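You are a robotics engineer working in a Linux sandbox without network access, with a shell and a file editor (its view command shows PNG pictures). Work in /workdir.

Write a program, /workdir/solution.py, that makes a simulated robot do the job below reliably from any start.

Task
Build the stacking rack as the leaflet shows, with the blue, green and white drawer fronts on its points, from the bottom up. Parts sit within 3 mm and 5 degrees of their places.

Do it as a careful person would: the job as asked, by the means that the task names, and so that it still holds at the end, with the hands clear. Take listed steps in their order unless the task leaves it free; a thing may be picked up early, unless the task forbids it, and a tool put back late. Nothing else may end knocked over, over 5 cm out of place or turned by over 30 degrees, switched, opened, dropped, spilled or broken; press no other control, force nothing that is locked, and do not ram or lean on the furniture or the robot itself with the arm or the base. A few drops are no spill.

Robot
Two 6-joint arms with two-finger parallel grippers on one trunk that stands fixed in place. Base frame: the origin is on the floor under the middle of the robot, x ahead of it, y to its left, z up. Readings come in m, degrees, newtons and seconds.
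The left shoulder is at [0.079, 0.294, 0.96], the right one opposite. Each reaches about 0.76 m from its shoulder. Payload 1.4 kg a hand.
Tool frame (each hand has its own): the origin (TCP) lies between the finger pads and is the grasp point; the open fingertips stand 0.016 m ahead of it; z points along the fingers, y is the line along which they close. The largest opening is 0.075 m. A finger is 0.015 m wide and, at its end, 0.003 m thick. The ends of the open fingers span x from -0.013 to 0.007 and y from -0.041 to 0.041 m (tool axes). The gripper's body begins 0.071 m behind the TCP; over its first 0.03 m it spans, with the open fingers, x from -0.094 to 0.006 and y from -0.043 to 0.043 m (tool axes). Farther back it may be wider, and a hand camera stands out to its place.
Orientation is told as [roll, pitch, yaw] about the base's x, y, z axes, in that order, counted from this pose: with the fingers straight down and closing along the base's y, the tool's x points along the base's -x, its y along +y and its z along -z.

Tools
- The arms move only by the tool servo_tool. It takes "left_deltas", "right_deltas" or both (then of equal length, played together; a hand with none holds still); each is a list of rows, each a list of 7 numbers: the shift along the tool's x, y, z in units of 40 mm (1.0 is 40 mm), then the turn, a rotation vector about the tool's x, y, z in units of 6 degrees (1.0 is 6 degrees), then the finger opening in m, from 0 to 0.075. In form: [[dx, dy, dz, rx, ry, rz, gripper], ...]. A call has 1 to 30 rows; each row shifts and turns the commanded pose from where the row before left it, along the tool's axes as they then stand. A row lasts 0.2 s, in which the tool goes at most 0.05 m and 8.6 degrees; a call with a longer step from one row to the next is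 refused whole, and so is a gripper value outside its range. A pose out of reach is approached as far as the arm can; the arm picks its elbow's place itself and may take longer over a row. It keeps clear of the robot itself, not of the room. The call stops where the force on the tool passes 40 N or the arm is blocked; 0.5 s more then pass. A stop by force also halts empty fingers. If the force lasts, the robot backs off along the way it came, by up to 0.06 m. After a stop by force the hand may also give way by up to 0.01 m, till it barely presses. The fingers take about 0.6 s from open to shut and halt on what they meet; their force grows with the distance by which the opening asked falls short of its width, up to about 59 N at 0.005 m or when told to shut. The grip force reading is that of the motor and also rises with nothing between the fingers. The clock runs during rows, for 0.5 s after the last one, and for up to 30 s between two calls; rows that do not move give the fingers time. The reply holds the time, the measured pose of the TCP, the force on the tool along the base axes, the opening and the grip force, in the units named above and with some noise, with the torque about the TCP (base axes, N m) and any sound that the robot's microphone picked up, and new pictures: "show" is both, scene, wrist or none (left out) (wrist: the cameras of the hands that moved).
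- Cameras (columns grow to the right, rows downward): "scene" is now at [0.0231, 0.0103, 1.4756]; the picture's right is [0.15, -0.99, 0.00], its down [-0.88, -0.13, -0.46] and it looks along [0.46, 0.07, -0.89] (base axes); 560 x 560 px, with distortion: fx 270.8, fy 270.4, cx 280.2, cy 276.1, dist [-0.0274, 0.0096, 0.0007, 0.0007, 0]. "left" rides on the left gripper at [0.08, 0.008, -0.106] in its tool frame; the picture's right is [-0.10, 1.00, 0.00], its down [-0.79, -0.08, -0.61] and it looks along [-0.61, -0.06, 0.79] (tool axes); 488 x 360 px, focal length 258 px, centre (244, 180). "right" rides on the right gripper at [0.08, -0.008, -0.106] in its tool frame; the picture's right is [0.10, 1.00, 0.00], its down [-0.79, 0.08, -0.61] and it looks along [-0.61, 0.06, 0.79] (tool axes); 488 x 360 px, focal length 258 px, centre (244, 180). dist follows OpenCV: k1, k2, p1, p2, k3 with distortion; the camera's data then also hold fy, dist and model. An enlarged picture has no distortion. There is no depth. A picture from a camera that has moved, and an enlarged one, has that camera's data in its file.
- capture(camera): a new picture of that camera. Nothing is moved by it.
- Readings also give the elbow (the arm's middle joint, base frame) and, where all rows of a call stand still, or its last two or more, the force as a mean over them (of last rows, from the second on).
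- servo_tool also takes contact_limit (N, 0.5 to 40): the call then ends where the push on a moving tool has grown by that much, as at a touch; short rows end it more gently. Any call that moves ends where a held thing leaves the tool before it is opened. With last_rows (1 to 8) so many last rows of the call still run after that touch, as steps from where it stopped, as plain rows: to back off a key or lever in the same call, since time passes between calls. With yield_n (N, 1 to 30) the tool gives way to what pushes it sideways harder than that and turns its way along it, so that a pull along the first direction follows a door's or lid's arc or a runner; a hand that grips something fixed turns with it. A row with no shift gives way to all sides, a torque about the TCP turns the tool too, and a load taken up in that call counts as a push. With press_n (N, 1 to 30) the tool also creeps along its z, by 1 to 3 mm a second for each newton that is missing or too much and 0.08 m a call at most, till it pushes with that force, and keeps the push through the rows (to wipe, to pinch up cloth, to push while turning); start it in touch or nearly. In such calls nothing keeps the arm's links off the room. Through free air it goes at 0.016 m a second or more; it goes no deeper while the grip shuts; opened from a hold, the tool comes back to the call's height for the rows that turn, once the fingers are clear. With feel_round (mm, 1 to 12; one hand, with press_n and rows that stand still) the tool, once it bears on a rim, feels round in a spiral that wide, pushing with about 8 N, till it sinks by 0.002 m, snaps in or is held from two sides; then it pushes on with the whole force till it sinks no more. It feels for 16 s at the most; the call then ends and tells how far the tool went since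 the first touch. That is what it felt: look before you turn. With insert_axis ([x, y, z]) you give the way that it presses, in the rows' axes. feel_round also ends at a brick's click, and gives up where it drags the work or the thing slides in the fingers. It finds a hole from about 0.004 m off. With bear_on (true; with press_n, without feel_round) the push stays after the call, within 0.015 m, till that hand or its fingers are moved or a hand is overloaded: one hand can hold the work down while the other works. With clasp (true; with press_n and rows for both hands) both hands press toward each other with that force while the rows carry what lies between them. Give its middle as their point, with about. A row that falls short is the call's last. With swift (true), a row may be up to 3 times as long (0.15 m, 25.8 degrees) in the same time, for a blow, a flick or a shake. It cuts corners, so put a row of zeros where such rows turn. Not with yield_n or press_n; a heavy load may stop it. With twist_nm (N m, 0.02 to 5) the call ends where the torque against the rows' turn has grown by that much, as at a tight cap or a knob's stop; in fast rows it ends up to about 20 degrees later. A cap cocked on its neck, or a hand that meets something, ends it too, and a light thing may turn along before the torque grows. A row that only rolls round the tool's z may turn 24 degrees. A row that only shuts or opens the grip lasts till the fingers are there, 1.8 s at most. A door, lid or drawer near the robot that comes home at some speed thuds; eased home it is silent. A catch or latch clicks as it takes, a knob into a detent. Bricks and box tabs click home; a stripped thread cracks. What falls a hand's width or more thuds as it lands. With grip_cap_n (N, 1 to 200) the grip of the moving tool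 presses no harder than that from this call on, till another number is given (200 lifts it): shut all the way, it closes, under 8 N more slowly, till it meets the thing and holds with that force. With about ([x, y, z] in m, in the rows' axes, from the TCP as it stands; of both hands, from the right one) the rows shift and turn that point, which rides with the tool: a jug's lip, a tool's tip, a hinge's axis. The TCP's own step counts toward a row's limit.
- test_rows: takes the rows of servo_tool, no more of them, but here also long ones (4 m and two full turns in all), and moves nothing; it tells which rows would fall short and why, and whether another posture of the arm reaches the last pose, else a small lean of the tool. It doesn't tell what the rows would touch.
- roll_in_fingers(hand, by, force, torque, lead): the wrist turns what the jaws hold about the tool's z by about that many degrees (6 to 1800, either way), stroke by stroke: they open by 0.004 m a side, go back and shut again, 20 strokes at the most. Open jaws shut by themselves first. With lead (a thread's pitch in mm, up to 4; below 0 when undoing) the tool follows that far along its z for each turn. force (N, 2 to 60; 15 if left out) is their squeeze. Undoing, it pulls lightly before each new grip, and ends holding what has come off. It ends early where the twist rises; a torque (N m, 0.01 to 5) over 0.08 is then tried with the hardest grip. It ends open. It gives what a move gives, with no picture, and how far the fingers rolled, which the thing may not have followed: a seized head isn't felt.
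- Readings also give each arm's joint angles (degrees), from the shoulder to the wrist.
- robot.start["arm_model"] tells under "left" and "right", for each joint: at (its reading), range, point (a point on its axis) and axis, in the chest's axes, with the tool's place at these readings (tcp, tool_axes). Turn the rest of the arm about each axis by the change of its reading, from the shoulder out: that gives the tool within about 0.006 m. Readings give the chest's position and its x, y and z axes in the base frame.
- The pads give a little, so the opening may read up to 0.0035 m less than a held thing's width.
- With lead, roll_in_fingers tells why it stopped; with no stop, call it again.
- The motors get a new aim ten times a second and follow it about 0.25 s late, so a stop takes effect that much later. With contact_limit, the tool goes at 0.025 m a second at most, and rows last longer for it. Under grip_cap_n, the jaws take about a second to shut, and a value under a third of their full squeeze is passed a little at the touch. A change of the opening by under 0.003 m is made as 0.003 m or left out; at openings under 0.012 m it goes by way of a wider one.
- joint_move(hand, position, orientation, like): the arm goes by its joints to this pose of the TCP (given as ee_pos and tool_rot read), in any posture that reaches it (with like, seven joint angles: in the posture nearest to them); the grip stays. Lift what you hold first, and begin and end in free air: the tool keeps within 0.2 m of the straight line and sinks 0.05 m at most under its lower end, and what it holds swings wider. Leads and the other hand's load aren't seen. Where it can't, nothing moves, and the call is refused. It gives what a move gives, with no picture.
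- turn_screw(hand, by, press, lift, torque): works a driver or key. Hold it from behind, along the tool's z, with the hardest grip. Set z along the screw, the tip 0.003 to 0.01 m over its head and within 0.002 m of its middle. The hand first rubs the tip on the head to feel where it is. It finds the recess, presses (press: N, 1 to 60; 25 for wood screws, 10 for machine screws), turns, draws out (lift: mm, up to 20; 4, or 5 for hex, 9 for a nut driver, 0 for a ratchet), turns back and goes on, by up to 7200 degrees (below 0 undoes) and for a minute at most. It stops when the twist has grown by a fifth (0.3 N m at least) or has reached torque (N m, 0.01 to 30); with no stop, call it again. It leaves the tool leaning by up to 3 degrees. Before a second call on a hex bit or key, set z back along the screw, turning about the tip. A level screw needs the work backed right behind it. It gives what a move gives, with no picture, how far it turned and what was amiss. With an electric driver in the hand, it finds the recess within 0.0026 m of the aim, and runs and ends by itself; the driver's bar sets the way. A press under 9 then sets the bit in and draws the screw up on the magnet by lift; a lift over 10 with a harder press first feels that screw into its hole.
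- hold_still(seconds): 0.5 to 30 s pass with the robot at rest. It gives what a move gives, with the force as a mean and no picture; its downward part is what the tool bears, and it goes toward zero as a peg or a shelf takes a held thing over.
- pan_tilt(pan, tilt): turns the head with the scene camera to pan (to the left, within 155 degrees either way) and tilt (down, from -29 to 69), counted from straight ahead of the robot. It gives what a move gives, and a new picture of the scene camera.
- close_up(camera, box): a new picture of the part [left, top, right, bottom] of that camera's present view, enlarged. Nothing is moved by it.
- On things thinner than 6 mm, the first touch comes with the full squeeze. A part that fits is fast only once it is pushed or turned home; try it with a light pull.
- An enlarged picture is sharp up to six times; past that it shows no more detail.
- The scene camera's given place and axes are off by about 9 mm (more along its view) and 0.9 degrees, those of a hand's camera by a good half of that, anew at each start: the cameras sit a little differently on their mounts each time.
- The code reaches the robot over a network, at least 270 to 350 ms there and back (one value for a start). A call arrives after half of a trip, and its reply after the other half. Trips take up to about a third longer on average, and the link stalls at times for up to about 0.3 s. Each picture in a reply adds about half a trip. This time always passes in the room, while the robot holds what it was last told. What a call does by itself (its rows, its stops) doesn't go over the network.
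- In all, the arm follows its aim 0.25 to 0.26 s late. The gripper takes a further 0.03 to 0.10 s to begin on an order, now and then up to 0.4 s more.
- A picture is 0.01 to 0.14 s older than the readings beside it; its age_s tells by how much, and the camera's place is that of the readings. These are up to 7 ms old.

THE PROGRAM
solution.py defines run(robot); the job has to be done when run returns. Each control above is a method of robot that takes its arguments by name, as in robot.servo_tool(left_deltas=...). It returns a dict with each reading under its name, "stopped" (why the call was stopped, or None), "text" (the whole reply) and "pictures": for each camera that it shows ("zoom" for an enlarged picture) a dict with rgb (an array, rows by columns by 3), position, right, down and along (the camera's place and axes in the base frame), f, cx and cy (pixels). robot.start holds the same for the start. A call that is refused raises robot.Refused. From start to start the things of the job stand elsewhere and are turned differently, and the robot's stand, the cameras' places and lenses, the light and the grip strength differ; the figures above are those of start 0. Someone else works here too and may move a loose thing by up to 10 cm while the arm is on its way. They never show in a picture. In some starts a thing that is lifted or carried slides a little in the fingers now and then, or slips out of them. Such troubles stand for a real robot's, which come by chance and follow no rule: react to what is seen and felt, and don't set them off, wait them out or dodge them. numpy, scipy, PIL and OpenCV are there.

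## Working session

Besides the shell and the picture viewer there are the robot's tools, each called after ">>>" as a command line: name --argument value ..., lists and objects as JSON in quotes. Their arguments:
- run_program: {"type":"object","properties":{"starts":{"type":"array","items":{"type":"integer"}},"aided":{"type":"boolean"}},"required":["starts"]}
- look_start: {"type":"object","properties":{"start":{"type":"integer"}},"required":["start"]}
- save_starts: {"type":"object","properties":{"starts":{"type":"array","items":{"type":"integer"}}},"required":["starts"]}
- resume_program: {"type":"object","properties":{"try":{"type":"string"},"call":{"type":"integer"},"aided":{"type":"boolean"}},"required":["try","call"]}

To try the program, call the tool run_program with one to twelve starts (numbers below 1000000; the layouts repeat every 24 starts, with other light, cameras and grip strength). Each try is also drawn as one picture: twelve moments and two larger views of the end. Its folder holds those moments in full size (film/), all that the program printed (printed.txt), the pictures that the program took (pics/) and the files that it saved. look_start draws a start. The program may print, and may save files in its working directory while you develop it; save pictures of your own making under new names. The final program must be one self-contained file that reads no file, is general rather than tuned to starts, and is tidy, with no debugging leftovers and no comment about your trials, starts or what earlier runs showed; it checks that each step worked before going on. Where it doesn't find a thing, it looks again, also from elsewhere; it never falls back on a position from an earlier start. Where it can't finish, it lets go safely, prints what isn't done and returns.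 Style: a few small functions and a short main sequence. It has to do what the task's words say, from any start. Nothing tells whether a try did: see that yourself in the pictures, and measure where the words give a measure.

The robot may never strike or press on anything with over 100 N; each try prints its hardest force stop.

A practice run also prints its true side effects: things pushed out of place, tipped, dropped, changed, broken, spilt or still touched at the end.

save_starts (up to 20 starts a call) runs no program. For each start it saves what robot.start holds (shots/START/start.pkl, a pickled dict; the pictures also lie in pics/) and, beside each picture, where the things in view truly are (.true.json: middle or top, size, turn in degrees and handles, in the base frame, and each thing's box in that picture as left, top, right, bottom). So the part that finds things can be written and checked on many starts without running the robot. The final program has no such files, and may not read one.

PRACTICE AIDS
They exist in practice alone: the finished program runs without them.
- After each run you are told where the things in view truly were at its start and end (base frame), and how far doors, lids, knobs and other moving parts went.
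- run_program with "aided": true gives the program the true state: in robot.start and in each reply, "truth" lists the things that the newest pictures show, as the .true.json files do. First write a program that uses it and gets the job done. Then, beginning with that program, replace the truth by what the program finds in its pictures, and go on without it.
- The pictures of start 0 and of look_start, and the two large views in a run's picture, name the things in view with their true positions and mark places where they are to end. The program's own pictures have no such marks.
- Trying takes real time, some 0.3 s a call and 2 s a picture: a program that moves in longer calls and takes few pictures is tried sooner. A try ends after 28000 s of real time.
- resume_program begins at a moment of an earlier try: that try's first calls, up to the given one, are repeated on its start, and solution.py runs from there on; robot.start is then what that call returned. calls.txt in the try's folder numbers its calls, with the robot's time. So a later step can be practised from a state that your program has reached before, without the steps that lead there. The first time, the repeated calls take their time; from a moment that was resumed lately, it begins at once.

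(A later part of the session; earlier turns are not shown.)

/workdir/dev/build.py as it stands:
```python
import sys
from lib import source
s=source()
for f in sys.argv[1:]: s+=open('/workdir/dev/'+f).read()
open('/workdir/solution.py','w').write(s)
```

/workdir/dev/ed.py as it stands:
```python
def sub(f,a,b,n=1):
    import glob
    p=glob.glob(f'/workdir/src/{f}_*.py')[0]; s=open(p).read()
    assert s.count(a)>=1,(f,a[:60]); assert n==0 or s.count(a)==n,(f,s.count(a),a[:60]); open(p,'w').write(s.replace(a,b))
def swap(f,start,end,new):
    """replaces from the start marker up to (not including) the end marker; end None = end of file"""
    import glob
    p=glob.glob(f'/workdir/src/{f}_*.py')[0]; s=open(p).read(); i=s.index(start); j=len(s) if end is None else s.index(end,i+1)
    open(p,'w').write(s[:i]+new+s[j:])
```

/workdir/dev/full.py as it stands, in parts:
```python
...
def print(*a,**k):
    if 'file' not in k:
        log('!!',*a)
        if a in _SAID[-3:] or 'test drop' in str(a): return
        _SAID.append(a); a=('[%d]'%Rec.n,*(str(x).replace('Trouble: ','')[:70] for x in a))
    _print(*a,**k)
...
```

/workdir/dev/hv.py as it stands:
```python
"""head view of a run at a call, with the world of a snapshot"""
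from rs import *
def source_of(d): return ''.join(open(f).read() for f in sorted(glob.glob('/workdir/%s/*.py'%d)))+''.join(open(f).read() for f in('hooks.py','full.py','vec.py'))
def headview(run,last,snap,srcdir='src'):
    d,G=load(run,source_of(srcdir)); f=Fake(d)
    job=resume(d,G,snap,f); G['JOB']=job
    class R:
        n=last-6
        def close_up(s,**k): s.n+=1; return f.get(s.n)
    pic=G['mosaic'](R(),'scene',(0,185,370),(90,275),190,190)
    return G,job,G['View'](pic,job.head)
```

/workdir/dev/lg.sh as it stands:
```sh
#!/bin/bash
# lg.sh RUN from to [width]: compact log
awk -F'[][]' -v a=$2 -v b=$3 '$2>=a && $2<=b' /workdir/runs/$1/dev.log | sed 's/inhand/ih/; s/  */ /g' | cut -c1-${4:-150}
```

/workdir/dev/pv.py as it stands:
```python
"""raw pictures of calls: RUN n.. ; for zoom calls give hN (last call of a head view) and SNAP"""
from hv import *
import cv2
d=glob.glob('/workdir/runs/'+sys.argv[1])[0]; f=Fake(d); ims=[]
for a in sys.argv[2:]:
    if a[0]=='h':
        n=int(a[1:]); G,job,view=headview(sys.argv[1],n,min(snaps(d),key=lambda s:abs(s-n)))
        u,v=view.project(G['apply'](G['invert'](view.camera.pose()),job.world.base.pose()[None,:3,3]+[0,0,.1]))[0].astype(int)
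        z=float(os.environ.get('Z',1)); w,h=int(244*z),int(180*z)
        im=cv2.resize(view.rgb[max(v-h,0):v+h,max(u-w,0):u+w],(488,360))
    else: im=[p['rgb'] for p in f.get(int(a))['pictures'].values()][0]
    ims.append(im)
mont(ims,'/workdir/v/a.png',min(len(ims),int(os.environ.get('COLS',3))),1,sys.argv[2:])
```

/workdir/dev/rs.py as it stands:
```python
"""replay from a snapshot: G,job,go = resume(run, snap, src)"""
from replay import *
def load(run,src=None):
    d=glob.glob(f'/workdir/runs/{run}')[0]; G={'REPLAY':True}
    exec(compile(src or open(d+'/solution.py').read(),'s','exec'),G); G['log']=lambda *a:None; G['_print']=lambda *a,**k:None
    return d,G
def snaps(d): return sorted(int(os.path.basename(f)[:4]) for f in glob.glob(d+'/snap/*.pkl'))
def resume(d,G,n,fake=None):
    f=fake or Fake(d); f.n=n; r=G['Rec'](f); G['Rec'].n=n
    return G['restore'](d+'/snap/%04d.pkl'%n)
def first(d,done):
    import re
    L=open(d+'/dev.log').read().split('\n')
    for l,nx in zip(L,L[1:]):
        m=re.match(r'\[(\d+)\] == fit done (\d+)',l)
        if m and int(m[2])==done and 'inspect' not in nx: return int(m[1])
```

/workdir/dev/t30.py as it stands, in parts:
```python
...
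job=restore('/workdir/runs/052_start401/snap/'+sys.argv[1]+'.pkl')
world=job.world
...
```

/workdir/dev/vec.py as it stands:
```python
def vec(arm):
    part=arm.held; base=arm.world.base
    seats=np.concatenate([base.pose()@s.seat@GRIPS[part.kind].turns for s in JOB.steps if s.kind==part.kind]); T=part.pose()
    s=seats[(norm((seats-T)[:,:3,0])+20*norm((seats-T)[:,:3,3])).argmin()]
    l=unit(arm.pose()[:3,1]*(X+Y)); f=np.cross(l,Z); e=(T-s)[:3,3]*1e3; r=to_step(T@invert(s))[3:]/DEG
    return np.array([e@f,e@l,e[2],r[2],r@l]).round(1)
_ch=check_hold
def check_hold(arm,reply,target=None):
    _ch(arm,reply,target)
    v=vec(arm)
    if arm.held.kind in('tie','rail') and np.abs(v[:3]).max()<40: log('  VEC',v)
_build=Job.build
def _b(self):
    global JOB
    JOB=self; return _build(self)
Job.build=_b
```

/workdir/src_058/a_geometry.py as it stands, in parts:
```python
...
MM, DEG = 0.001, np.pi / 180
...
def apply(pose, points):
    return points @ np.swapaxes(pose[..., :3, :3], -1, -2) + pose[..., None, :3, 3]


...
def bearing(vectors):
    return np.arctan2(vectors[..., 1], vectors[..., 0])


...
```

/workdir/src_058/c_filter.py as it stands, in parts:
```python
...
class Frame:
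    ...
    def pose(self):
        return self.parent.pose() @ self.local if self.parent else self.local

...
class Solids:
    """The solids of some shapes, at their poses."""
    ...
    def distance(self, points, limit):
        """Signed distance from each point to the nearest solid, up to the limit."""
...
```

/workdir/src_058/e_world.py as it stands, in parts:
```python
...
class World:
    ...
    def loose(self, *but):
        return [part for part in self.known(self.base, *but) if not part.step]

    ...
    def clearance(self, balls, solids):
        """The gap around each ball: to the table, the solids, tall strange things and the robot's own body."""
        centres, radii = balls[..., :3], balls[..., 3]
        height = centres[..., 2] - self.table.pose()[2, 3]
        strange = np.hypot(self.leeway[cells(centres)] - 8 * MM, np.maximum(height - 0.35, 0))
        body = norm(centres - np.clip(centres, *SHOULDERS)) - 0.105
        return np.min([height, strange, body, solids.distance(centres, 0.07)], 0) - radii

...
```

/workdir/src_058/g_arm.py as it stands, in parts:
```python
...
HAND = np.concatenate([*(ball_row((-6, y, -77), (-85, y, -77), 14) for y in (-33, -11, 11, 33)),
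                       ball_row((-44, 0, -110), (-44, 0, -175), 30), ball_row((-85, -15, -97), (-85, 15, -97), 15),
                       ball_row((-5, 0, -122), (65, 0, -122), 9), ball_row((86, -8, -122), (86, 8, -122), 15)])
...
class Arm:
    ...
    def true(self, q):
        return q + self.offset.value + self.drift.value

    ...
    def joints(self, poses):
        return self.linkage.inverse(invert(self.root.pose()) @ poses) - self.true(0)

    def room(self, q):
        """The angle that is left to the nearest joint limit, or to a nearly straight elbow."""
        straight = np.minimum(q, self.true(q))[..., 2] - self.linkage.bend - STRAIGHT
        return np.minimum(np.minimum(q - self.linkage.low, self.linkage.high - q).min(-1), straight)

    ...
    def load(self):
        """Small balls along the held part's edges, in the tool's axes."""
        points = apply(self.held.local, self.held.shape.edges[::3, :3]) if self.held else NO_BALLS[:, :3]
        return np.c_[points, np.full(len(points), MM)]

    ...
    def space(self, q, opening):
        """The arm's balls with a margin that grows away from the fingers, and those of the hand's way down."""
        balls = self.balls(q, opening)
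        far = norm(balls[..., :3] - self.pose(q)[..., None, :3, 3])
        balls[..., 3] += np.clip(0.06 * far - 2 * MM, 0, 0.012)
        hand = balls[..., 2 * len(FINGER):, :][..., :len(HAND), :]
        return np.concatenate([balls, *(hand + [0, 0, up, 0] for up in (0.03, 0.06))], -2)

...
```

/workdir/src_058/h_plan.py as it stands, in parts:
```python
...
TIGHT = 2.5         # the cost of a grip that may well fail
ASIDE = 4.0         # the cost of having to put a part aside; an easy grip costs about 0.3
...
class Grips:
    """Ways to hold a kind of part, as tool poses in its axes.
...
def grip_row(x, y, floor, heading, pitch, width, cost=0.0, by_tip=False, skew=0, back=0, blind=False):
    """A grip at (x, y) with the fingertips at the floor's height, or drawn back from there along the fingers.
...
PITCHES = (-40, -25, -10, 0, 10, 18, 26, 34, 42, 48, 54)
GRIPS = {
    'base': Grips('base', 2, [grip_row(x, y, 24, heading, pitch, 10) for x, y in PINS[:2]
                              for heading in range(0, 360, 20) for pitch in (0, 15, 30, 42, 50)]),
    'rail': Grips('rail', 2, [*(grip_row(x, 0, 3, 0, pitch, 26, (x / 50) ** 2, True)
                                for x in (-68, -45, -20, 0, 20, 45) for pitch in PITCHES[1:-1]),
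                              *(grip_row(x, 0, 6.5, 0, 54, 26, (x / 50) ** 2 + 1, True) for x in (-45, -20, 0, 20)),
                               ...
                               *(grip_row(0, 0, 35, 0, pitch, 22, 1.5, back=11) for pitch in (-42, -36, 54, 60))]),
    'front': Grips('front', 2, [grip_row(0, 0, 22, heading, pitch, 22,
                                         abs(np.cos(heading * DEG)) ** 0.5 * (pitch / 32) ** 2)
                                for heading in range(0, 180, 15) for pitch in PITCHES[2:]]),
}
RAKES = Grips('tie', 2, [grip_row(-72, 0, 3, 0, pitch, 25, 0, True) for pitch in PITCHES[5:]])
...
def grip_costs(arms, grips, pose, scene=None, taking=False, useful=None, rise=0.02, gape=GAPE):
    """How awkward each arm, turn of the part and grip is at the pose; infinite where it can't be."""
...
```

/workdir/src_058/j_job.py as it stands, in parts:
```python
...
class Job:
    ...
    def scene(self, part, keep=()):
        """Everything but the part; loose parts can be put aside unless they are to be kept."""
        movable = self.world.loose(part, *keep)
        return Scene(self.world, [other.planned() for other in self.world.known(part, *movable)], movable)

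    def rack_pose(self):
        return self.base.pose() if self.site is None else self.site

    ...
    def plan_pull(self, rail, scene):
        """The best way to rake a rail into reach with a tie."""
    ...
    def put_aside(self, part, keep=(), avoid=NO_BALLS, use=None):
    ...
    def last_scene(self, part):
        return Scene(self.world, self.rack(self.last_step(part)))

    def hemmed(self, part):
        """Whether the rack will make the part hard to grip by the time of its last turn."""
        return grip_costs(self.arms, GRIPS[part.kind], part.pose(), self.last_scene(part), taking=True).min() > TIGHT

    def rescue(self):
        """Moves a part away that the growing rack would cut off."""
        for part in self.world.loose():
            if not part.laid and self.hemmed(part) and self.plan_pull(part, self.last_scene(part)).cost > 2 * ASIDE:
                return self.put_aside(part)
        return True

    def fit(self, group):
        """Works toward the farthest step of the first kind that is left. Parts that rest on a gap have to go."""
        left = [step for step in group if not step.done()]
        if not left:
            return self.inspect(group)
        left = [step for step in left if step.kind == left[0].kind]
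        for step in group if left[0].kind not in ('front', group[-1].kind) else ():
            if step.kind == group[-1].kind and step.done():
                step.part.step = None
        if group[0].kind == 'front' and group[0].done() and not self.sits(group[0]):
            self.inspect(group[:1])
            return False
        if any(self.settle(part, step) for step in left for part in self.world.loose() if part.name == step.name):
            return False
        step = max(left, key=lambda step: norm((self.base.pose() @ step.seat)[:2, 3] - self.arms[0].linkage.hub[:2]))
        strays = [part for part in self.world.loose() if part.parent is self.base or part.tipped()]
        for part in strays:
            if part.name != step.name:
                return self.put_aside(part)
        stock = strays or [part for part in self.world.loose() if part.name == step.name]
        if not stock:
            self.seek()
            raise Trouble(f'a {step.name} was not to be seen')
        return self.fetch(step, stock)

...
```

View /workdir/v/a.png

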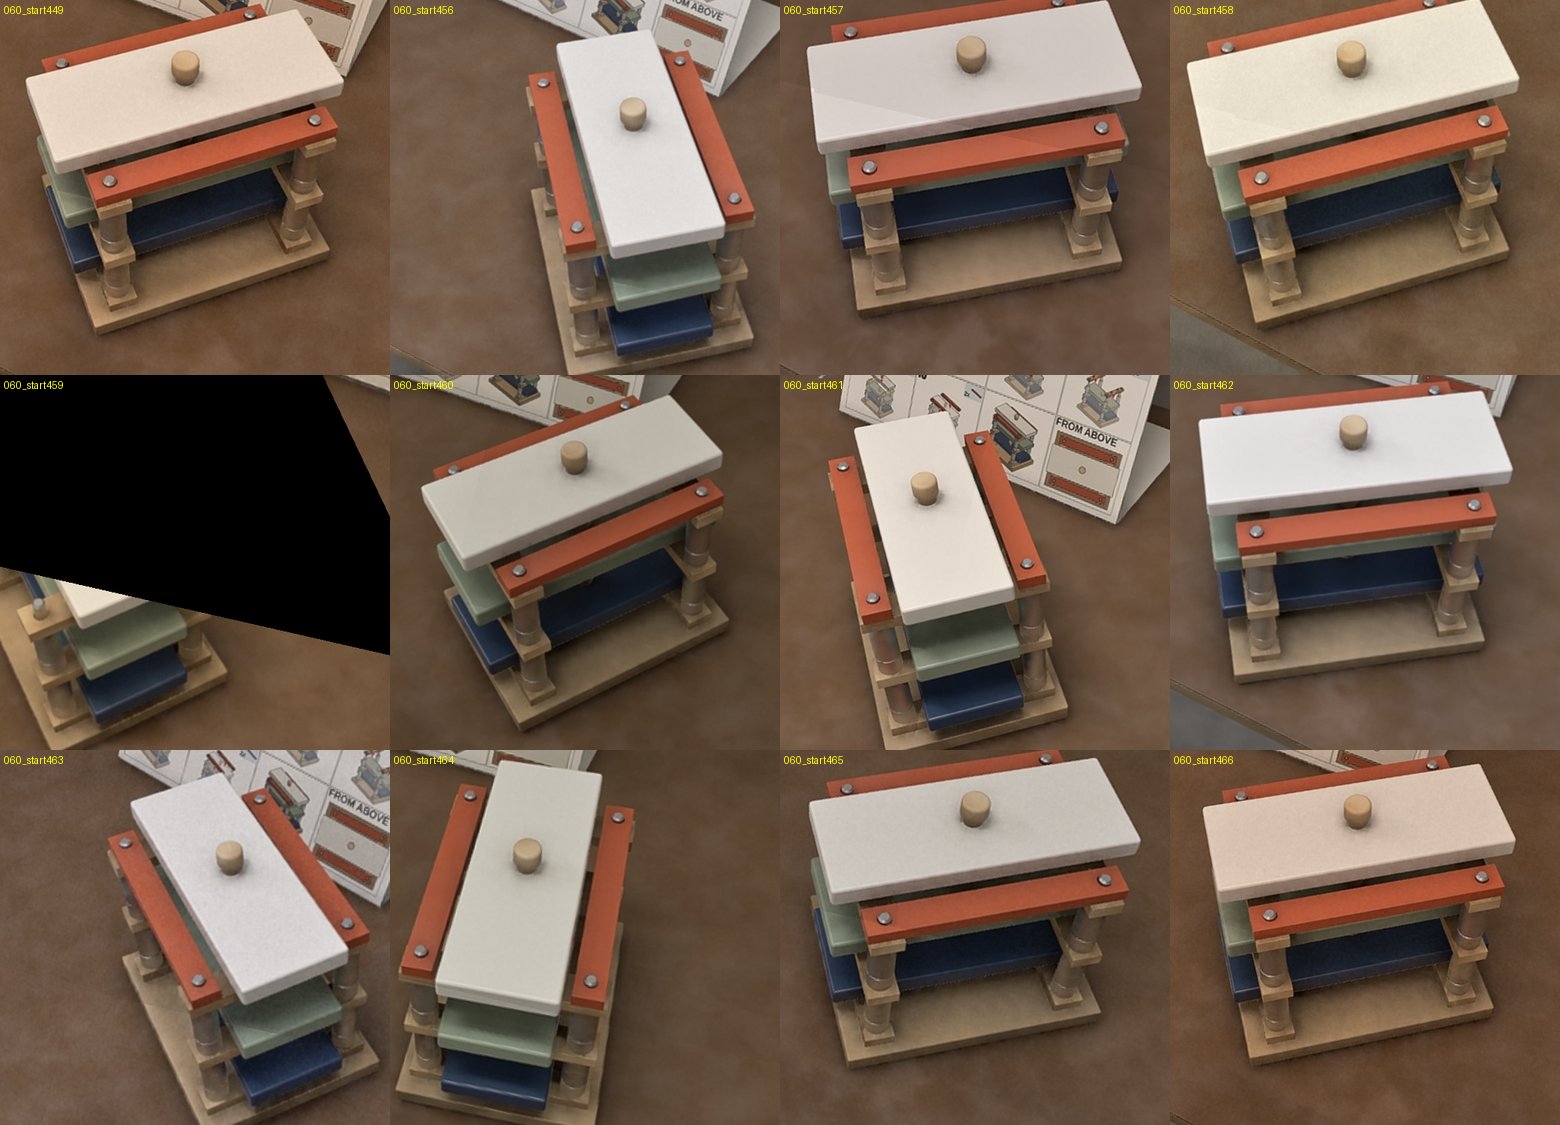

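```bash
cd /workdir/dev; cat t23.py | head -20; python3 t23.py 060_start461 0 300 green; ./lg.sh 060_start461 130 150 200; python3 t23.py 060_start459 0 470 tie;  ./lg.sh 060_start459 28 60 170 | grep -v 'look\|misfit' | head -40
```

```text
"""truth of things of a kind, on change: RUN from to kind"""
from rs import *
f=Fake(glob.glob('/workdir/runs/'+sys.argv[1])[0]); seen=[]
a,b=map(int,sys.argv[2:4])
for n,c in enumerate(f.calls[:b]):
    for o in c[2].get('truth') or []:
        p=np.array(o['centre'])
        if sys.argv[4] in o['name'] and not any(np.linalg.norm(p-q)<.004 for q in seen[-40:]):
            seen.append(p)
            if n>=a: print(n,o['name'][:12],p,o['yaw'],o['tilt'])
0 green slab f [0.642 0.654 0.761] -85.0 0
288 green slab f [0.638 0.652 0.788] -85.0 1
290 green slab f [0.594 0.166 0.803] -97.0 1
292 green slab f [0.594 0.168 0.774] -97.0 1
293 green slab f [0.598 0.165 0.778] -97.0 0
294 green slab f [0.599 0.165 0.761] -97.0 0
[130] see cam1.0mm/0.18 ti4:0.96 ba0:0.74 ra11:0.96 ra9:0.96 ra8:0.88 *ra6:0.87 ih [ 0.2 0. 0.1 0. -0.1 0. ]
[130] VEC [ 1.7 0.2 -36.1 0.2 0.2]
[132] see cam0.8mm/0.08 ti4:0.95 ra11:0.94 ba0:0.90 ra8:0.80 ra9:0.96 *ra6:0.89 ih [ 0.1 -0. 0.1 -0. 0. -0. ]
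[132] VEC [ -0.8 -24.4 -12.4 0.3 -0.1]
[133] see cam0.7mm/0.23 ti4:0.96 ba0:0.78 ra11:0.96 ra8:0.87 ra9:0.94 *ra6:0.90 ih [ 0. -0. 0.1 0. 0. 0. ]
[133] VEC [ 0.9 1.3 33.9 -0.5 -0.2]
[133] misfit 2.0 34.1
[134] see cam0.3mm/0.11 ti4:0.96 ba0:0.88 ra11:0.95 ra8:0.82 ra9:0.95 *ra6:0.90 ih [ 0. 0. 0. 0. -0. -0.]
[134] VEC [-0.5 -1. 33.4 0.1 0.1]
[134] misfit 1.3 33.6
[135] see cam0.5mm/0.12 ti4:0.95 ba0:0.85 ra8:0.82 ra9:0.93 ra11:0.94 *ra6:0.89 ih [-0. 0. 0. 0. 0.1 -0. ]
[135] VEC [ 0.1 0.5 26.4 0.3 -0.2]
[135] misfit 0.8 26.5
[136] see cam0.3mm/0.08 ti4:0.96 ba0:0.89 ra8:0.86 ra9:0.94 ra11:0.90 *ra6:0.89 ih [-0. 0. -0.1 -0. 0.1 -0.1]
[136] VEC [-0.2 -0.1 15.1 -0.1 -0.2]
[136] misfit 0.3 15.4
[136] misfit 0.3 15.4
[136] misfit 0.3 15.4
[136] misfit 0.3 15.4
[137] see cam0.5mm/0.06 ba0:0.89 ti4:0.96 ra8:0.92 ra9:0.91 ra11:0.81 *ra6:0.87 ih [ 0. -0. 0.1 -0. 0.1 -0. ]
[137] VEC [-0. 0.3 -0.2 -0.1 -0.2]
[137] misfit 0.4 0.1
[137] >> release width 24.8 t=333
[140] see cam0.2mm/0.12 ti4:0.96 ba0:0.92 ra11:0.95 ra9:0.95 ra8:0.83 *ra6:0.90
[140] misfit 0.4 0.1
[140] == fit done 2
[140] == inspect done 2
[140] == survey done 2
[147] see cam0.8mm/0.05 ba0:0.79 ra8:0.88 ti4:0.89 ra11:0.86 ti5:0.73 gr2:0.83 wh3:0.82 bl1:0.79 ra7:0.93 ra10:0.84 po17:0.74 po19:0.76 po14:0.74 po15:0.79 po18:0.84 po12:0.80 po13:0.83 po16:0.83 *ra6
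[147] offs ra6 [-0.3 1.1 -0.2] ra9 [ 0. -0.8 0. ] True
[147] == rescue done 2
[147] !! Trouble: a green front is out of reach.
[147] == survey done 2
[28] see cam1.0mm/0.24 ra6:0.91 ra7:0.90 ra10:0.90 po19:0.86 ba0:0.91 po18:0.93 ra8:0.91
[30] see cam1.5mm/0.20 ba0:0.86 ti4:0.83 ra8:0.90 ra11:0.95 ra6:0.86 ra7:0.91 po15:0.92 po13:0.60 ra9:0.92 ti5:0.83 po16:0.96 po17:0.05 po19:0.15
[30] == move_base done 0
[30] >> clasp left ti5 cost 0.7 skew 0 pitch 10 at [0.3 0.27 0.74] grip [-35. 0. 23.] head -0 t=77
[32] see cam1.6mm/0.63 ra9:0.94 ra7:0.95 ba0:0.87 ti4:0.70 ra11:0.94 ra8:0.86 *ti5:0.77
[33] see cam0.8mm/0.19 ba0:0.84 ti4:0.64 ra9:0.45 ra11:0.72 ra7:0.82 ra8:0.92 *ti5:0.73
[34] see cam0.4mm/0.06 ba0:0.82 ti4:0.62 ra9:0.37 ra7:0.92 ra11:0.71 ra8:0.93 *ti5:0.71
[38] see cam0.4mm/0.18 ti4:0.74 ba0:0.85 ra7:0.93 ra8:0.89 ra9:0.70 *ti5:0.91 ih [-1.1 0.3 -1.3 -0.1 1.1 0.2]
[38] >> put ti5 [0.56 0.48 0.74] t=98
[40] see cam1.5mm/0.49 gr2:0.98 ba0:0.92 ra10:0.93 bl1:0.97 *ti5:0.88 ih [-0.6 -0.2 0.3 -0.1 0.1 0.2]
[41] see cam1.1mm/0.11 ba0:0.94 gr2:0.97 ra10:0.93 bl1:0.95 *ti5:0.92 ih [-0. -0.1 -0.1 -0.1 -0.1 0. ]
[42] see cam0.6mm/0.06 ba0:0.93 gr2:0.97 ra10:0.90 bl1:0.95 *ti5:0.92 ih [-0.1 -0.1 0.4 -0. 0.4 0.1]
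[42] >> release width 22.9 t=111
[45] see cam1.7mm/0.17 gr2:0.96 ba0:0.94 ra10:0.94 bl1:0.96 *ti5:0.83
[45] == move_base done 0
[45] >> clasp left ti4 cost 2.0 skew 0 pitch 10 at [0.36 0.3 0.74] grip [-35. 0. 23.] head 0 t=116
[47] see cam2.5mm/0.18 ba0:0.93 ti5:0.91 wh3:0.92 *ti4:0.79
[48] see cam0.4mm/0.27 ba0:0.86 ti5:0.66 wh3:0.53 *ti4:0.82
[52] see cam1.1mm/0.34 ba0:0.92 ti5:0.84 wh3:0.64 *ti4:0.91 ih [ 2. 0.4 -0.2 0.1 -0.8 0.7]
[52] >> put ti4 [0.37 0.15 0.74] t=135
[54] see cam1.4mm/0.33 ba0:0.91 ra11:0.93 ra9:0.94 po12:0.94 ra7:0.82 ra6:0.25 po15:0.86 ra8:0.93 *ti4:0.92 ih [ 0.1 0. 0. 0.1 -0.1 0. ]
[55] see cam0.7mm/0.14 ba0:0.88 ra11:0.92 ra9:0.94 po12:0.91 ra7:0.36 ra8:0.82 po15:0.86 *ti4:0.91 ih [ 0. 0. 0. 0.1 0. -0. ]
[56] see cam0.6mm/0.12 ba0:0.91 ra11:0.81 ra9:0.92 ra8:0.57 ra10:0.96 po12:0.98 *ti4:0.91 ih [ 0.2 0.1 0.4 0.1 -0.5 0. ]
[56] >> release width 22.9 t=148
[59] see cam1.0mm/0.15 ba0:0.91 ra9:0.95 ra11:0.92 ra7:0.89 po12:0.91 ra8:0.89 ra6:0.37 po14:0.93 *ti4:0.83
[59] == move_base done 0
[59] >> drag [-0.08 0.02 -0. ] -33 t=154
[59] >> clasp left ba0 cost 3.0 skew 0 pitch 15 at [0.49 0.31 0.74] grip [-85. -64. 41.] head 80 t=154
```

```bash
cd /workdir/dev; python3 pv.py 060_start461 h146 h140 2>&1 | tail -2; cat rs.py
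```

```text
  File "s", line 950, in mosaic
KeyError: 'zoom'
"""replay from a snapshot: G,job,go = resume(run, snap, src)"""
from replay import *
def load(run,src=None):
    d=glob.glob(f'/workdir/runs/{run}')[0]; G={'REPLAY':True}
    exec(compile(src or open(d+'/solution.py').read(),'s','exec'),G); G['log']=lambda *a:None; G['_print']=lambda *a,**k:None
    return d,G
def snaps(d): return sorted(int(os.path.basename(f)[:4]) for f in glob.glob(d+'/snap/*.pkl'))
def resume(d,G,n,fake=None):
    f=fake or Fake(d); f.n=n; r=G['Rec'](f); G['Rec'].n=n
    return G['restore'](d+'/snap/%04d.pkl'%n)
def first(d,done):
    import re
    L=open(d+'/dev.log').read().split('\n')
    for l,nx in zip(L,L[1:]):
        m=re.match(r'\[(\d+)\] == fit done (\d+)',l)
        if m and int(m[2])==done and 'inspect' not in nx: return int(m[1])
```

```bash
cd /workdir; sed -n 1,135p src/g_arm.py
```

```text
# ---------------------------------------------------------------- the arms

STIFFNESS = np.array([80, 80, 80, 10, 10, 10.0])            # N m a radian
SHAKE = np.outer([0.8, -0.62, 0.46, -0.32, 0.2, -0.1, 0], [1, 0, 0, 0, 1, 1]) * DEG  # frees joints from friction
LEANS = np.arange(-40, 20) * DEG
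STRAIGHT = 15 * DEG                                         # with a straighter elbow the arm is unsteady
CRUISE = 0.11                                               # over the table; clears a standing post
DETOURS = [(up, back) for up in (0, 0.03, 0.06, 0.1, 0.15, 0.21) for back in (0, 0.06, 0.14)]
WEIGHTS = {'front': 2.6, 'post': 0.6, 'rail': 0.25, 'tie': 0.3, 'base': 0.0}  # N


def ball_row(a, b, radius):
    """Balls that fill the space between two centres (mm)."""
    count = 1 + int(np.ceil(norm(np.subtract(b, a)) / (1.4 * radius)))
    return np.c_[np.linspace(a, b, count), np.full(count, radius)] * MM


FINGER = np.concatenate([ball_row((6.5 - r, r, z), (back + r, r, z), r) for z, back, r in (
    (14.3, -6.5, 1.7), (10.5, -10, 2.2), (5.5, -14, 2.9), (-1, -19, 3.7), (-9, -26, 4.9), (-19, -36, 6.5),
    (-32, -52, 9.5), (-50, -92, 14))])
HAND = np.concatenate([*(ball_row((-6, y, -77), (-85, y, -77), 14) for y in (-33, -11, 11, 33)),
                       ball_row((-44, 0, -110), (-44, 0, -175), 30), ball_row((-85, -15, -97), (-85, 15, -97), 15),
                       ball_row((-5, 0, -122), (65, 0, -122), 9), ball_row((86, -8, -122), (86, 8, -122), 15)])
LINKS = {2: ball_row((0, 0, 0), (0, 0, 252), 38),
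         3: np.r_[ball_row((-45, 0, 74), (-80, 0, 74), 32), ball_row((-45, 0, 30), (-45, 0, 30), 35)]}


def place_balls(poses, balls):
    centres = apply(poses, balls[:, :3])
    return np.concatenate([centres, np.broadcast_to(balls[:, 3:], centres.shape[:-1] + (1,))], -1)


def hand_balls(opening):
    finger = FINGER + [0, opening / 2, 0, 0]
    return np.r_[finger, finger * [1, -1, 1, 1], HAND]


class Arm:
    """One arm: where its tool truly is, and how to bring it somewhere.

    Joint angles are those of the readings; poses are true ones.
    """

    def __init__(self, robot, world, side):
        self.robot, self.world, self.side, self.held, self.grips = robot, world, side, None, None
        belief, start = world.belief, robot.start
        self.linkage = Linkage(start['arm_model'][side], np.array(start['chest position']))
        self.root = Frame(belief, None, np.eye(4), spread(2, 2, 2, 0.1, 0.1, 0.1))
        self.offset, self.drift = Angles(belief, np.eye(6) * (2.5 * DEG) ** 2), Angles(belief, DRIFT)
        self.aim = self.reading(start)
        self.q, self.width = self.linkage.inverse(self.aim), start[side + '_grip_width']
        self.opening, self.lag = self.width, np.zeros(6)
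        mount = invert(self.aim) @ camera_pose(start['pictures'][side])
        self.camera = Frame(belief, self, mount, spread(4, 4, 5, 0.7, 0.7, 0.7))
        self.home = np.array([90 if side == 'left' else -90, 0, 80, 80, 0, 0]) * DEG

    def reading(self, reply):
        pose = shift(*reply[self.side + '_ee_pos'])
        pose[:3, :3] = Rotation.from_euler('xyz', reply[self.side + '_tool_rot'], degrees=True).as_matrix()
        return pose @ turn(1, np.pi)

    def true(self, q):
        return q + self.offset.value + self.drift.value

    def pose(self, q=None):
        return self.root.pose() @ self.linkage.forward(self.true(self.q if q is None else q))

    def level_axes(self):
        """Ahead, aside and up for the hand, as columns."""
        aside = unit(self.pose()[:3, 1] * (X + Y))
        return np.c_[np.cross(aside, Z), aside, Z]

    def jacobian(self):
        out, screws = self.root.jacobian(), self.linkage.screws(self.true(self.q))
        out[:, self.offset.slot] = out[:, self.drift.slot] = adjoint(self.root.pose()) @ screws
        return out

    def joints(self, poses):
        return self.linkage.inverse(invert(self.root.pose()) @ poses) - self.true(0)

    def room(self, q):
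        """The angle that is left to the nearest joint limit, or to a nearly straight elbow."""
        straight = np.minimum(q, self.true(q))[..., 2] - self.linkage.bend - STRAIGHT
        return np.minimum(np.minimum(q - self.linkage.low, self.linkage.high - q).min(-1), straight)

    def allowed(self, q):
        """The nearest joint angles that may be asked for."""
        lack = np.maximum(self.linkage.bend + STRAIGHT - DEG - q[..., 2:3], 0)
        return np.clip(q + lack * [0, -0.5, 1, -0.5, 0, 0], self.linkage.low + 1.5 * DEG, self.linkage.high - 1.5 * DEG)

    def nearest(self, poses):
        """Joint angles for poses in free air; to reach them, the tool leans about its TCP as little as will do."""
        x, y, z = np.moveaxis(poses[..., None, :3, 3], -1, 0)
        pivots = shift(x, y, z) @ turn(2, np.arctan2(y - self.linkage.hub[1], x - self.linkage.hub[0]))
        q = self.joints(pivots @ turn(1, LEANS) @ invert(pivots) @ poses[..., None, :, :])
        best = (np.abs(LEANS) + 8 * np.maximum(4 * DEG - self.room(q), 0)).argmin(-1)
        return self.allowed(np.take_along_axis(q, best[..., None, None], -2)[..., 0, :])

    def load(self):
        """Small balls along the held part's edges, in the tool's axes."""
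        points = apply(self.held.local, self.held.shape.edges[::3, :3]) if self.held else NO_BALLS[:, :3]
        return np.c_[points, np.full(len(points), MM)]

    def balls(self, q, opening, load=NO_BALLS):
        """The space that the arm takes up, with a load that is given in the tool's axes."""
        frames = [self.root.pose() @ frame for frame in self.linkage.frames(self.true(q))]
        return np.concatenate([place_balls(frames[-1], np.r_[hand_balls(opening), load]),
                               *(place_balls(frames[link], balls) for link, balls in LINKS.items())], -2)

    def space(self, q, opening):
        """The arm's balls with a margin that grows away from the fingers, and those of the hand's way down."""
        balls = self.balls(q, opening)
        far = norm(balls[..., :3] - self.pose(q)[..., None, :3, 3])
        balls[..., 3] += np.clip(0.06 * far - 2 * MM, 0, 0.012)
        hand = balls[..., 2 * len(FINGER):, :][..., :len(HAND), :]
        return np.concatenate([balls, *(hand + [0, 0, up, 0] for up in (0.03, 0.06))], -2)

    def droop(self, q):
        """How far the held part's weight bends each joint."""
        if not self.held:
            return np.zeros(6)
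        force, centre = WEIGHTS[self.held.kind] * Z, (self.pose(q) @ self.held.local)[:3, 3]
        return self.linkage.screws(self.true(q)).T @ np.r_[force, np.cross(centre, force)] / STIFFNESS

    def lead(self, q):
        """Where to aim so that the tool, with its lag and load, comes to rest at those joint angles."""
        pose = self.linkage.forward(self.allowed(q) + self.droop(q))
        pose = upright(pose) @ from_step(self.lag) @ invert(upright(pose)) @ pose
        return self.linkage.forward(self.allowed(self.linkage.inverse(pose)))

    def learn(self, goal, share, most):
        """Adds a share of the tool's miss to the lag, up to the most in shift and in turn."""
        miss = np.r_[(goal - self.pose())[:3, 3], to_step(goal @ invert(self.pose()))[3:]]
```

```bash
cd /workdir/dev; ls /workdir/runs/060_start461/snap | tr '\n' ' '; ls /workdir/runs/060_start459/snap | tr '\n' ' '; cat > t35.py <<'E'
"""reach of front grips"""
from hv import *
d,G=load('060_start461',source_of('src')); job=resume(d,G,147); G['JOB']=job; w=job.world
globals().update({k:v for k,v in G.items() if not k.startswith('__')})
part=next(p for p in w.parts if G['tag'](p)=='gr2'); arm=job.arms[0]
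print(part.pose()[:3,3],arm.linkage.hub, np.degrees(arm.true(0)).round(1), np.degrees(arm.linkage.bend))
sc=job.scene(part)
for pitch in (42,48,54,58,62,66,70,75):
  for back in (0,6):
    rows=[grip_row(0,0,22,h,pitch,22,back=back) for h in range(0,180,15)]
    g=Grips('front',2,rows)
    tools=(part.pose()@g.turns)[:,None]@g.poses
    q=arm.joints(tools); r=np.degrees(arm.room(q)); i=np.unravel_index(np.nanargmax(r),r.shape)
    own=Solids([(g.shape,np.eye(4))])
    print(pitch,back,len(g.poses),'room',r.max().round(1),np.degrees(q[i]).round(0),'cost',grip_costs(job.arms,g,part.pose(),sc,True).min().round(2),
      'clr',((w.clearance(arm.space(q[i],0.036),sc.fixed)).min()*1000).round(1), 'own', (1000*(own.distance(apply(g.poses[i[1]],HAND[:,:3]),0.05)-HAND[:,3]).min()).round(1))
E
python3 t35.py
```

```text
0030.pkl 0044.pkl 0085.pkl 0101.pkl 0111.pkl 0140.pkl 0147.pkl 0153.pkl 0159.pkl 0165.pkl 0171.pkl 0177.pkl 0183.pkl 0189.pkl 0195.pkl 0201.pkl 0207.pkl 0213.pkl 0231.pkl 0238.pkl 0244.pkl 0250.pkl 0256.pkl 0262.pkl 0268.pkl 0274.pkl 0280.pkl 0297.pkl 0312.pkl 0329.pkl 0343.pkl 0360.pkl 0367.pkl 0400.pkl 0418.pkl 0425.pkl 0441.pkl 0448.pkl 0464.pkl 0480.pkl 0497.pkl 0514.pkl 0521.pkl 0551.pkl 0582.pkl 0612.pkl 0630.pkl 0637.pkl 0652.pkl 0659.pkl 0676.pkl 0683.pkl 0702.pkl 0717.pkl 0030.pkl 0045.pkl 0059.pkl 0092.pkl 0109.pkl 0125.pkl 0132.pkl 0147.pkl 0154.pkl 0170.pkl 0187.pkl 0202.pkl 0217.pkl 0224.pkl 0240.pkl 0256.pkl 0263.pkl 0280.pkl 0287.pkl 0302.pkl 0309.pkl 0326.pkl 0342.pkl 0359.pkl 0375.pkl 0383.pkl 0400.pkl 0415.pkl 0422.pkl 0439.pkl 0446.pkl 0462.pkl 0476.pkl 0490.pkl 0504.pkl 0518.pkl 0532.pkl 0546.pkl 0560.pkl 0574.pkl 0588.pkl 0602.pkl Traceback (most recent call last):
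  File "/workdir/dev/t35.py", line 15, in <module>
    print(pitch,back,len(g.poses),'room',r.max().round(1),np.degrees(q[i]).round(0),'cost',grip_costs(job.arms,g,part.pose(),sc,True).min().round(2),
    ~~~~~^^^^^^^^^^^^^^^^^^^^^^^^^^^^^^^^^^^^^^^^^^^^^^^^^^^^^^^^^^^^^^^^^^^^^^^^^^^^^^^^^^^^^^^^^^^^^^^^^^^^^^^^^^^^^^^^^^^^^^^^^^^^^^^^^^^^^^^^^^^^
      'clr',((w.clearance(arm.space(q[i],0.036),sc.fixed)).min()*1000).round(1), 'own', (1000*(own.distance(apply(g.poses[i[1]],HAND[:,:3]),0.05)-HAND[:,3]).min()).round(1))
      ^^^^^^^^^^^^^^^^^^^^^^^^^^^^^^^^^^^^^^^^^^^^^^^^^^^^^^^^^^^^^^^^^^^^^^^^^^^^^^^^^^^^^^^^^^^^^^^^^^^^^^^^^^^^^^^^^^^^^^^^^^^^^^^^^^^^^^^^^^^^^^^^^^^^^^^^^^^^^^^^^^^^^^^
  File "s", line 2393, in print
ValueError: The truth value of an array with more than one element is ambiguous. Use a.any() or a.all()
```

```bash
cd /workdir/dev; sed -i "s/if not k.startswith('__')})/if not k.startswith('__') and k!='print'})/" t35.py; python3 t35.py
```

```text
[0.64 0.68 0.74] [0.06 0.3  0.96] [ 0.6  0.5  0.2 -2.9  0.2 -1.3] 13.735755250479908
42 0 12 room -59.8 [ 31. 109. -31.  63.  -2.  -0.] cost inf clr 18.8 own 20.0
42 6 12 room -57.6 [ 31. 107. -29.  62.  -2.  -0.] cost inf clr 20.0 own 20.0
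48 0 12 room -45.3 [ 31. 103. -17.  48.  -2.  -0.] cost inf clr 17.4 own 20.0
48 6 12 room -41.4 [ 31. 101. -13.  46.  -2.  -0.] cost inf clr 20.0 own 20.0
54 0 12 room -6.3 [31. 86. 22. 20. -2.  0.] cost inf clr 15.4 own 20.0
54 6 12 room 2.9 [31. 81. 32. 16. -2.  0.] cost inf clr 14.1 own 20.0
58 0 12 room 10.7 [31. 79. 39.  6. -2.  0.] cost 5.16 clr 5.8 own 20.0
58 6 12 room 15.5 [31. 77. 44.  4. -2.  0.] cost 4.9 clr 8.5 own 20.0
62 0 12 room 19.5 [31. 77. 48. -4. -2.  0.] cost inf clr -5.3 own 20.0
62 6 12 room 23.4 [31. 74. 52. -6. -2.  0.] cost inf clr -2.5 own 20.0
66 0 10 room 25.6 [ 31.  75.  54. -13.  -2.   1.] cost inf clr -16.4 own 20.0
66 6 12 room 29.1 [ 31.  74.  58. -15.  -2.   1.] cost inf clr -14.0 own 20.0
70 0 10 room 30.1 [ 31.  75.  59. -21.  -3.   1.] cost inf clr -27.5 own 20.0
70 6 12 room 33.3 [ 31.  74.  62. -23.  -3.   1.] cost inf clr -25.4 own 20.0
75 0 9 room 33.8 [ 31.  76.  63. -31.  -3.   1.] cost inf clr -41.0 own 20.0
75 6 10 room 36.9 [ 31.  74.  66. -33.  -3.   1.] cost inf clr -39.5 own 20.0
```

```bash
cd /workdir/dev; cat > t36.py <<'E'
"""hemmed costs of loose parts at snapshots: RUN snaps.."""
from hv import *
d,G=load(sys.argv[1],source_of('src'))
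globals().update({k:v for k,v in G.items() if not k.startswith('__') and k!='print'})
for n in map(int,sys.argv[2:]):
    job=resume(d,G,n); G['JOB']=job; w=job.world
    print(n,job.rack_pose()[:2,3].round(3),round(bearing(job.rack_pose()[:2,0])/DEG),' '.join('%s(%d):%.1f'%(G['tag'](p),p.laid,grip_costs(job.arms,GRIPS[p.kind],p.pose(),job.last_scene(p),taking=True).min()) for p in w.loose() if p.kind!='post'))
E
python3 t36.py 060_start459 45 59 92 132 263 422 446 462; grep -n "front'" ../src/b_shapes.py; grep -n "laid" ../src/*.py
```

```text
45 [0.41 0.25] 135 bl1(0):0.1 gr2(0):2.2 wh3(0):0.0 ti4(0):inf ti5(1):0.2 ra6(0):1.2 ra7(0):0.4 ra8(0):0.1 ra9(0):0.1 ra10(0):1.1 ra11(0):0.1
59 [0.41 0.33] 58 bl1(0):0.1 gr2(0):2.2 wh3(0):0.0 ti4(1):0.3 ti5(1):inf ra6(0):1.2 ra7(0):0.4 ra8(0):0.1 ra9(0):0.1 ra10(0):1.2 ra11(0):0.1
92 [0.41 0.33] 56 bl1(0):0.1 gr2(0):2.2 wh3(0):0.0 ti4(1):0.4 ti5(1):inf ra6(0):1.2 ra7(0):0.4 ra8(0):0.1 ra9(0):0.1 ra10(0):1.2 ra11(0):0.1
132 [0.41 0.33] 56 bl1(0):0.1 gr2(0):2.2 wh3(0):0.0 ti4(1):0.4 ti5(1):inf ra6(0):1.2 ra7(0):0.4 ra8(0):0.1 ra10(0):1.3
263 [0.41 0.33] 56 gr2(0):2.2 wh3(0):0.0 ti4(1):0.4 ti5(1):inf ra6(0):1.2 ra10(0):1.3
422 [0.41 0.33] 56 wh3(0):0.0 ti4(1):0.4 ti5(1):inf
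446 [0.41 0.33] 56 ti4(1):0.4 ti5(1):inf
462 [0.41 0.33] 56 ti5(1):inf
97:    'front': Shape([slab(240, 90, 18), rod(0, 0, 18, 42, 11)],
../src/c_filter.py:84:        self.found, self.step, self.misses, self.laid = False, None, 0, 0
../src/e_world.py:59:        """The pose, laid flat on the table."""
../src/f_survey.py:24:    """The picture laid on a level plane, as tints against the table; NaN outside the picture."""
../src/f_survey.py:200:        part.found, part.step, part.misses, part.laid = True, None, 0, 0
../src/f_survey.py:206:    """Seeks the missing parts of those names as they were laid out: upright on the table."""
../src/h_plan.py:256:# A way to rake a rail. With a use, the tie first has to be laid so that it can be taken for that.
../src/i_hands.py:214:    part.laid += 1
../src/j_job.py:163:        again = np.minimum(seats.min(2, keepdims=True), TIGHT) + RELAY * (1 + part.laid)
../src/j_job.py:353:            if not part.laid and self.hemmed(part) and self.plan_pull(part, self.last_scene(part)).cost > 2 * ASIDE:
```

```bash
cd /workdir/dev; cat > /tmp/e.py <<'E'
from ed import *
swap('j',"    def hemmed(self, part):","    def fit(self, group):",'''    def hemmed(self, part):
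        """Whether the rack will make the part hard to grip by its last turn; more is put up with after each move."""
        costs = grip_costs(self.arms, GRIPS[part.kind], part.pose(), self.last_scene(part), taking=True)
        return costs.min() > TIGHT * (1 + part.laid)

    def rescue(self):
        """Moves a part away that the growing rack would cut off."""
        parts = [part for part in self.world.loose()
                 if self.hemmed(part) and self.plan_pull(part, self.last_scene(part)).cost > 2 * ASIDE]
        return self.put_aside(parts[self.failures % len(parts)]) if parts else True

''')
sub('h',"""    'front': Grips('front', 2, [grip_row(0, 0, 22, heading, pitch, 22,
                                         abs(np.cos(heading * DEG)) ** 0.5 * (pitch / 32) ** 2)
                                for heading in range(0, 180, 15) for pitch in PITCHES[2:]]),
""","""    'front': Grips('front', 2, [grip_row(0, 0, 22 + back / 2, heading, pitch, 22,
                                         abs(np.cos(heading * DEG)) ** 0.5 * (pitch / 32) ** 2 + back / 3, back=back)
                                for heading in range(0, 180, 15)
                                for pitch, back in (*((pitch, 0) for pitch in PITCHES[2:]), (58, 3), (61, 6))]),
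""")
E
PYTHONPATH=. python3 /tmp/e.py; cat ed.py; sed -n 345,362p ../src/j_job.py; python3 t36.py 060_start461 147 201
```

```text
def sub(f,a,b,n=1):
    import glob
    p=glob.glob(f'/workdir/src/{f}_*.py')[0]; s=open(p).read()
    assert s.count(a)>=1,(f,a[:60]); assert n==0 or s.count(a)==n,(f,s.count(a),a[:60]); open(p,'w').write(s.replace(a,b))
def swap(f,start,end,new):
    """replaces from the start marker up to (not including) the end marker; end None = end of file"""
    import glob
    p=glob.glob(f'/workdir/src/{f}_*.py')[0]; s=open(p).read(); i=s.index(start); j=len(s) if end is None else s.index(end,i+1)
    open(p,'w').write(s[:i]+new+s[j:])

    def hemmed(self, part):
        """Whether the rack will make the part hard to grip by its last turn; more is put up with after each move."""
        costs = grip_costs(self.arms, GRIPS[part.kind], part.pose(), self.last_scene(part), taking=True)
        return costs.min() > TIGHT * (1 + part.laid)

    def rescue(self):
        """Moves a part away that the growing rack would cut off."""
        parts = [part for part in self.world.loose()
                 if self.hemmed(part) and self.plan_pull(part, self.last_scene(part)).cost > 2 * ASIDE]
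        return self.put_aside(parts[self.failures % len(parts)]) if parts else True

    def fit(self, group):
        """Works toward the farthest step of the first kind that is left. Parts that rest on a gap have to go."""
        left = [step for step in group if not step.done()]
        if not left:
            return self.inspect(group)
        left = [step for step in left if step.kind == left[0].kind]
147 [0.49 0.42] 46 bl1(0):0.3 gr2(0):3.9 wh3(0):0.0 ti4(1):0.1 ti5(0):0.7 ra7(0):inf ra8(0):inf ra10(0):0.1 ra11(0):0.1
201 [0.49 0.42] 46 bl1(0):0.3 gr2(0):3.6 wh3(0):0.0 ti4(1):0.1 ti5(0):0.7 ra7(0):inf ra8(0):inf ra10(0):0.1 ra11(0):0.1
```

```bash
cd /workdir/dev; python3 build.py hooks.py full.py vec.py; python3 lint.py
```

```text
lines 2323 over120 []
unused top ['run']
unused methods []
unused attrs []
```

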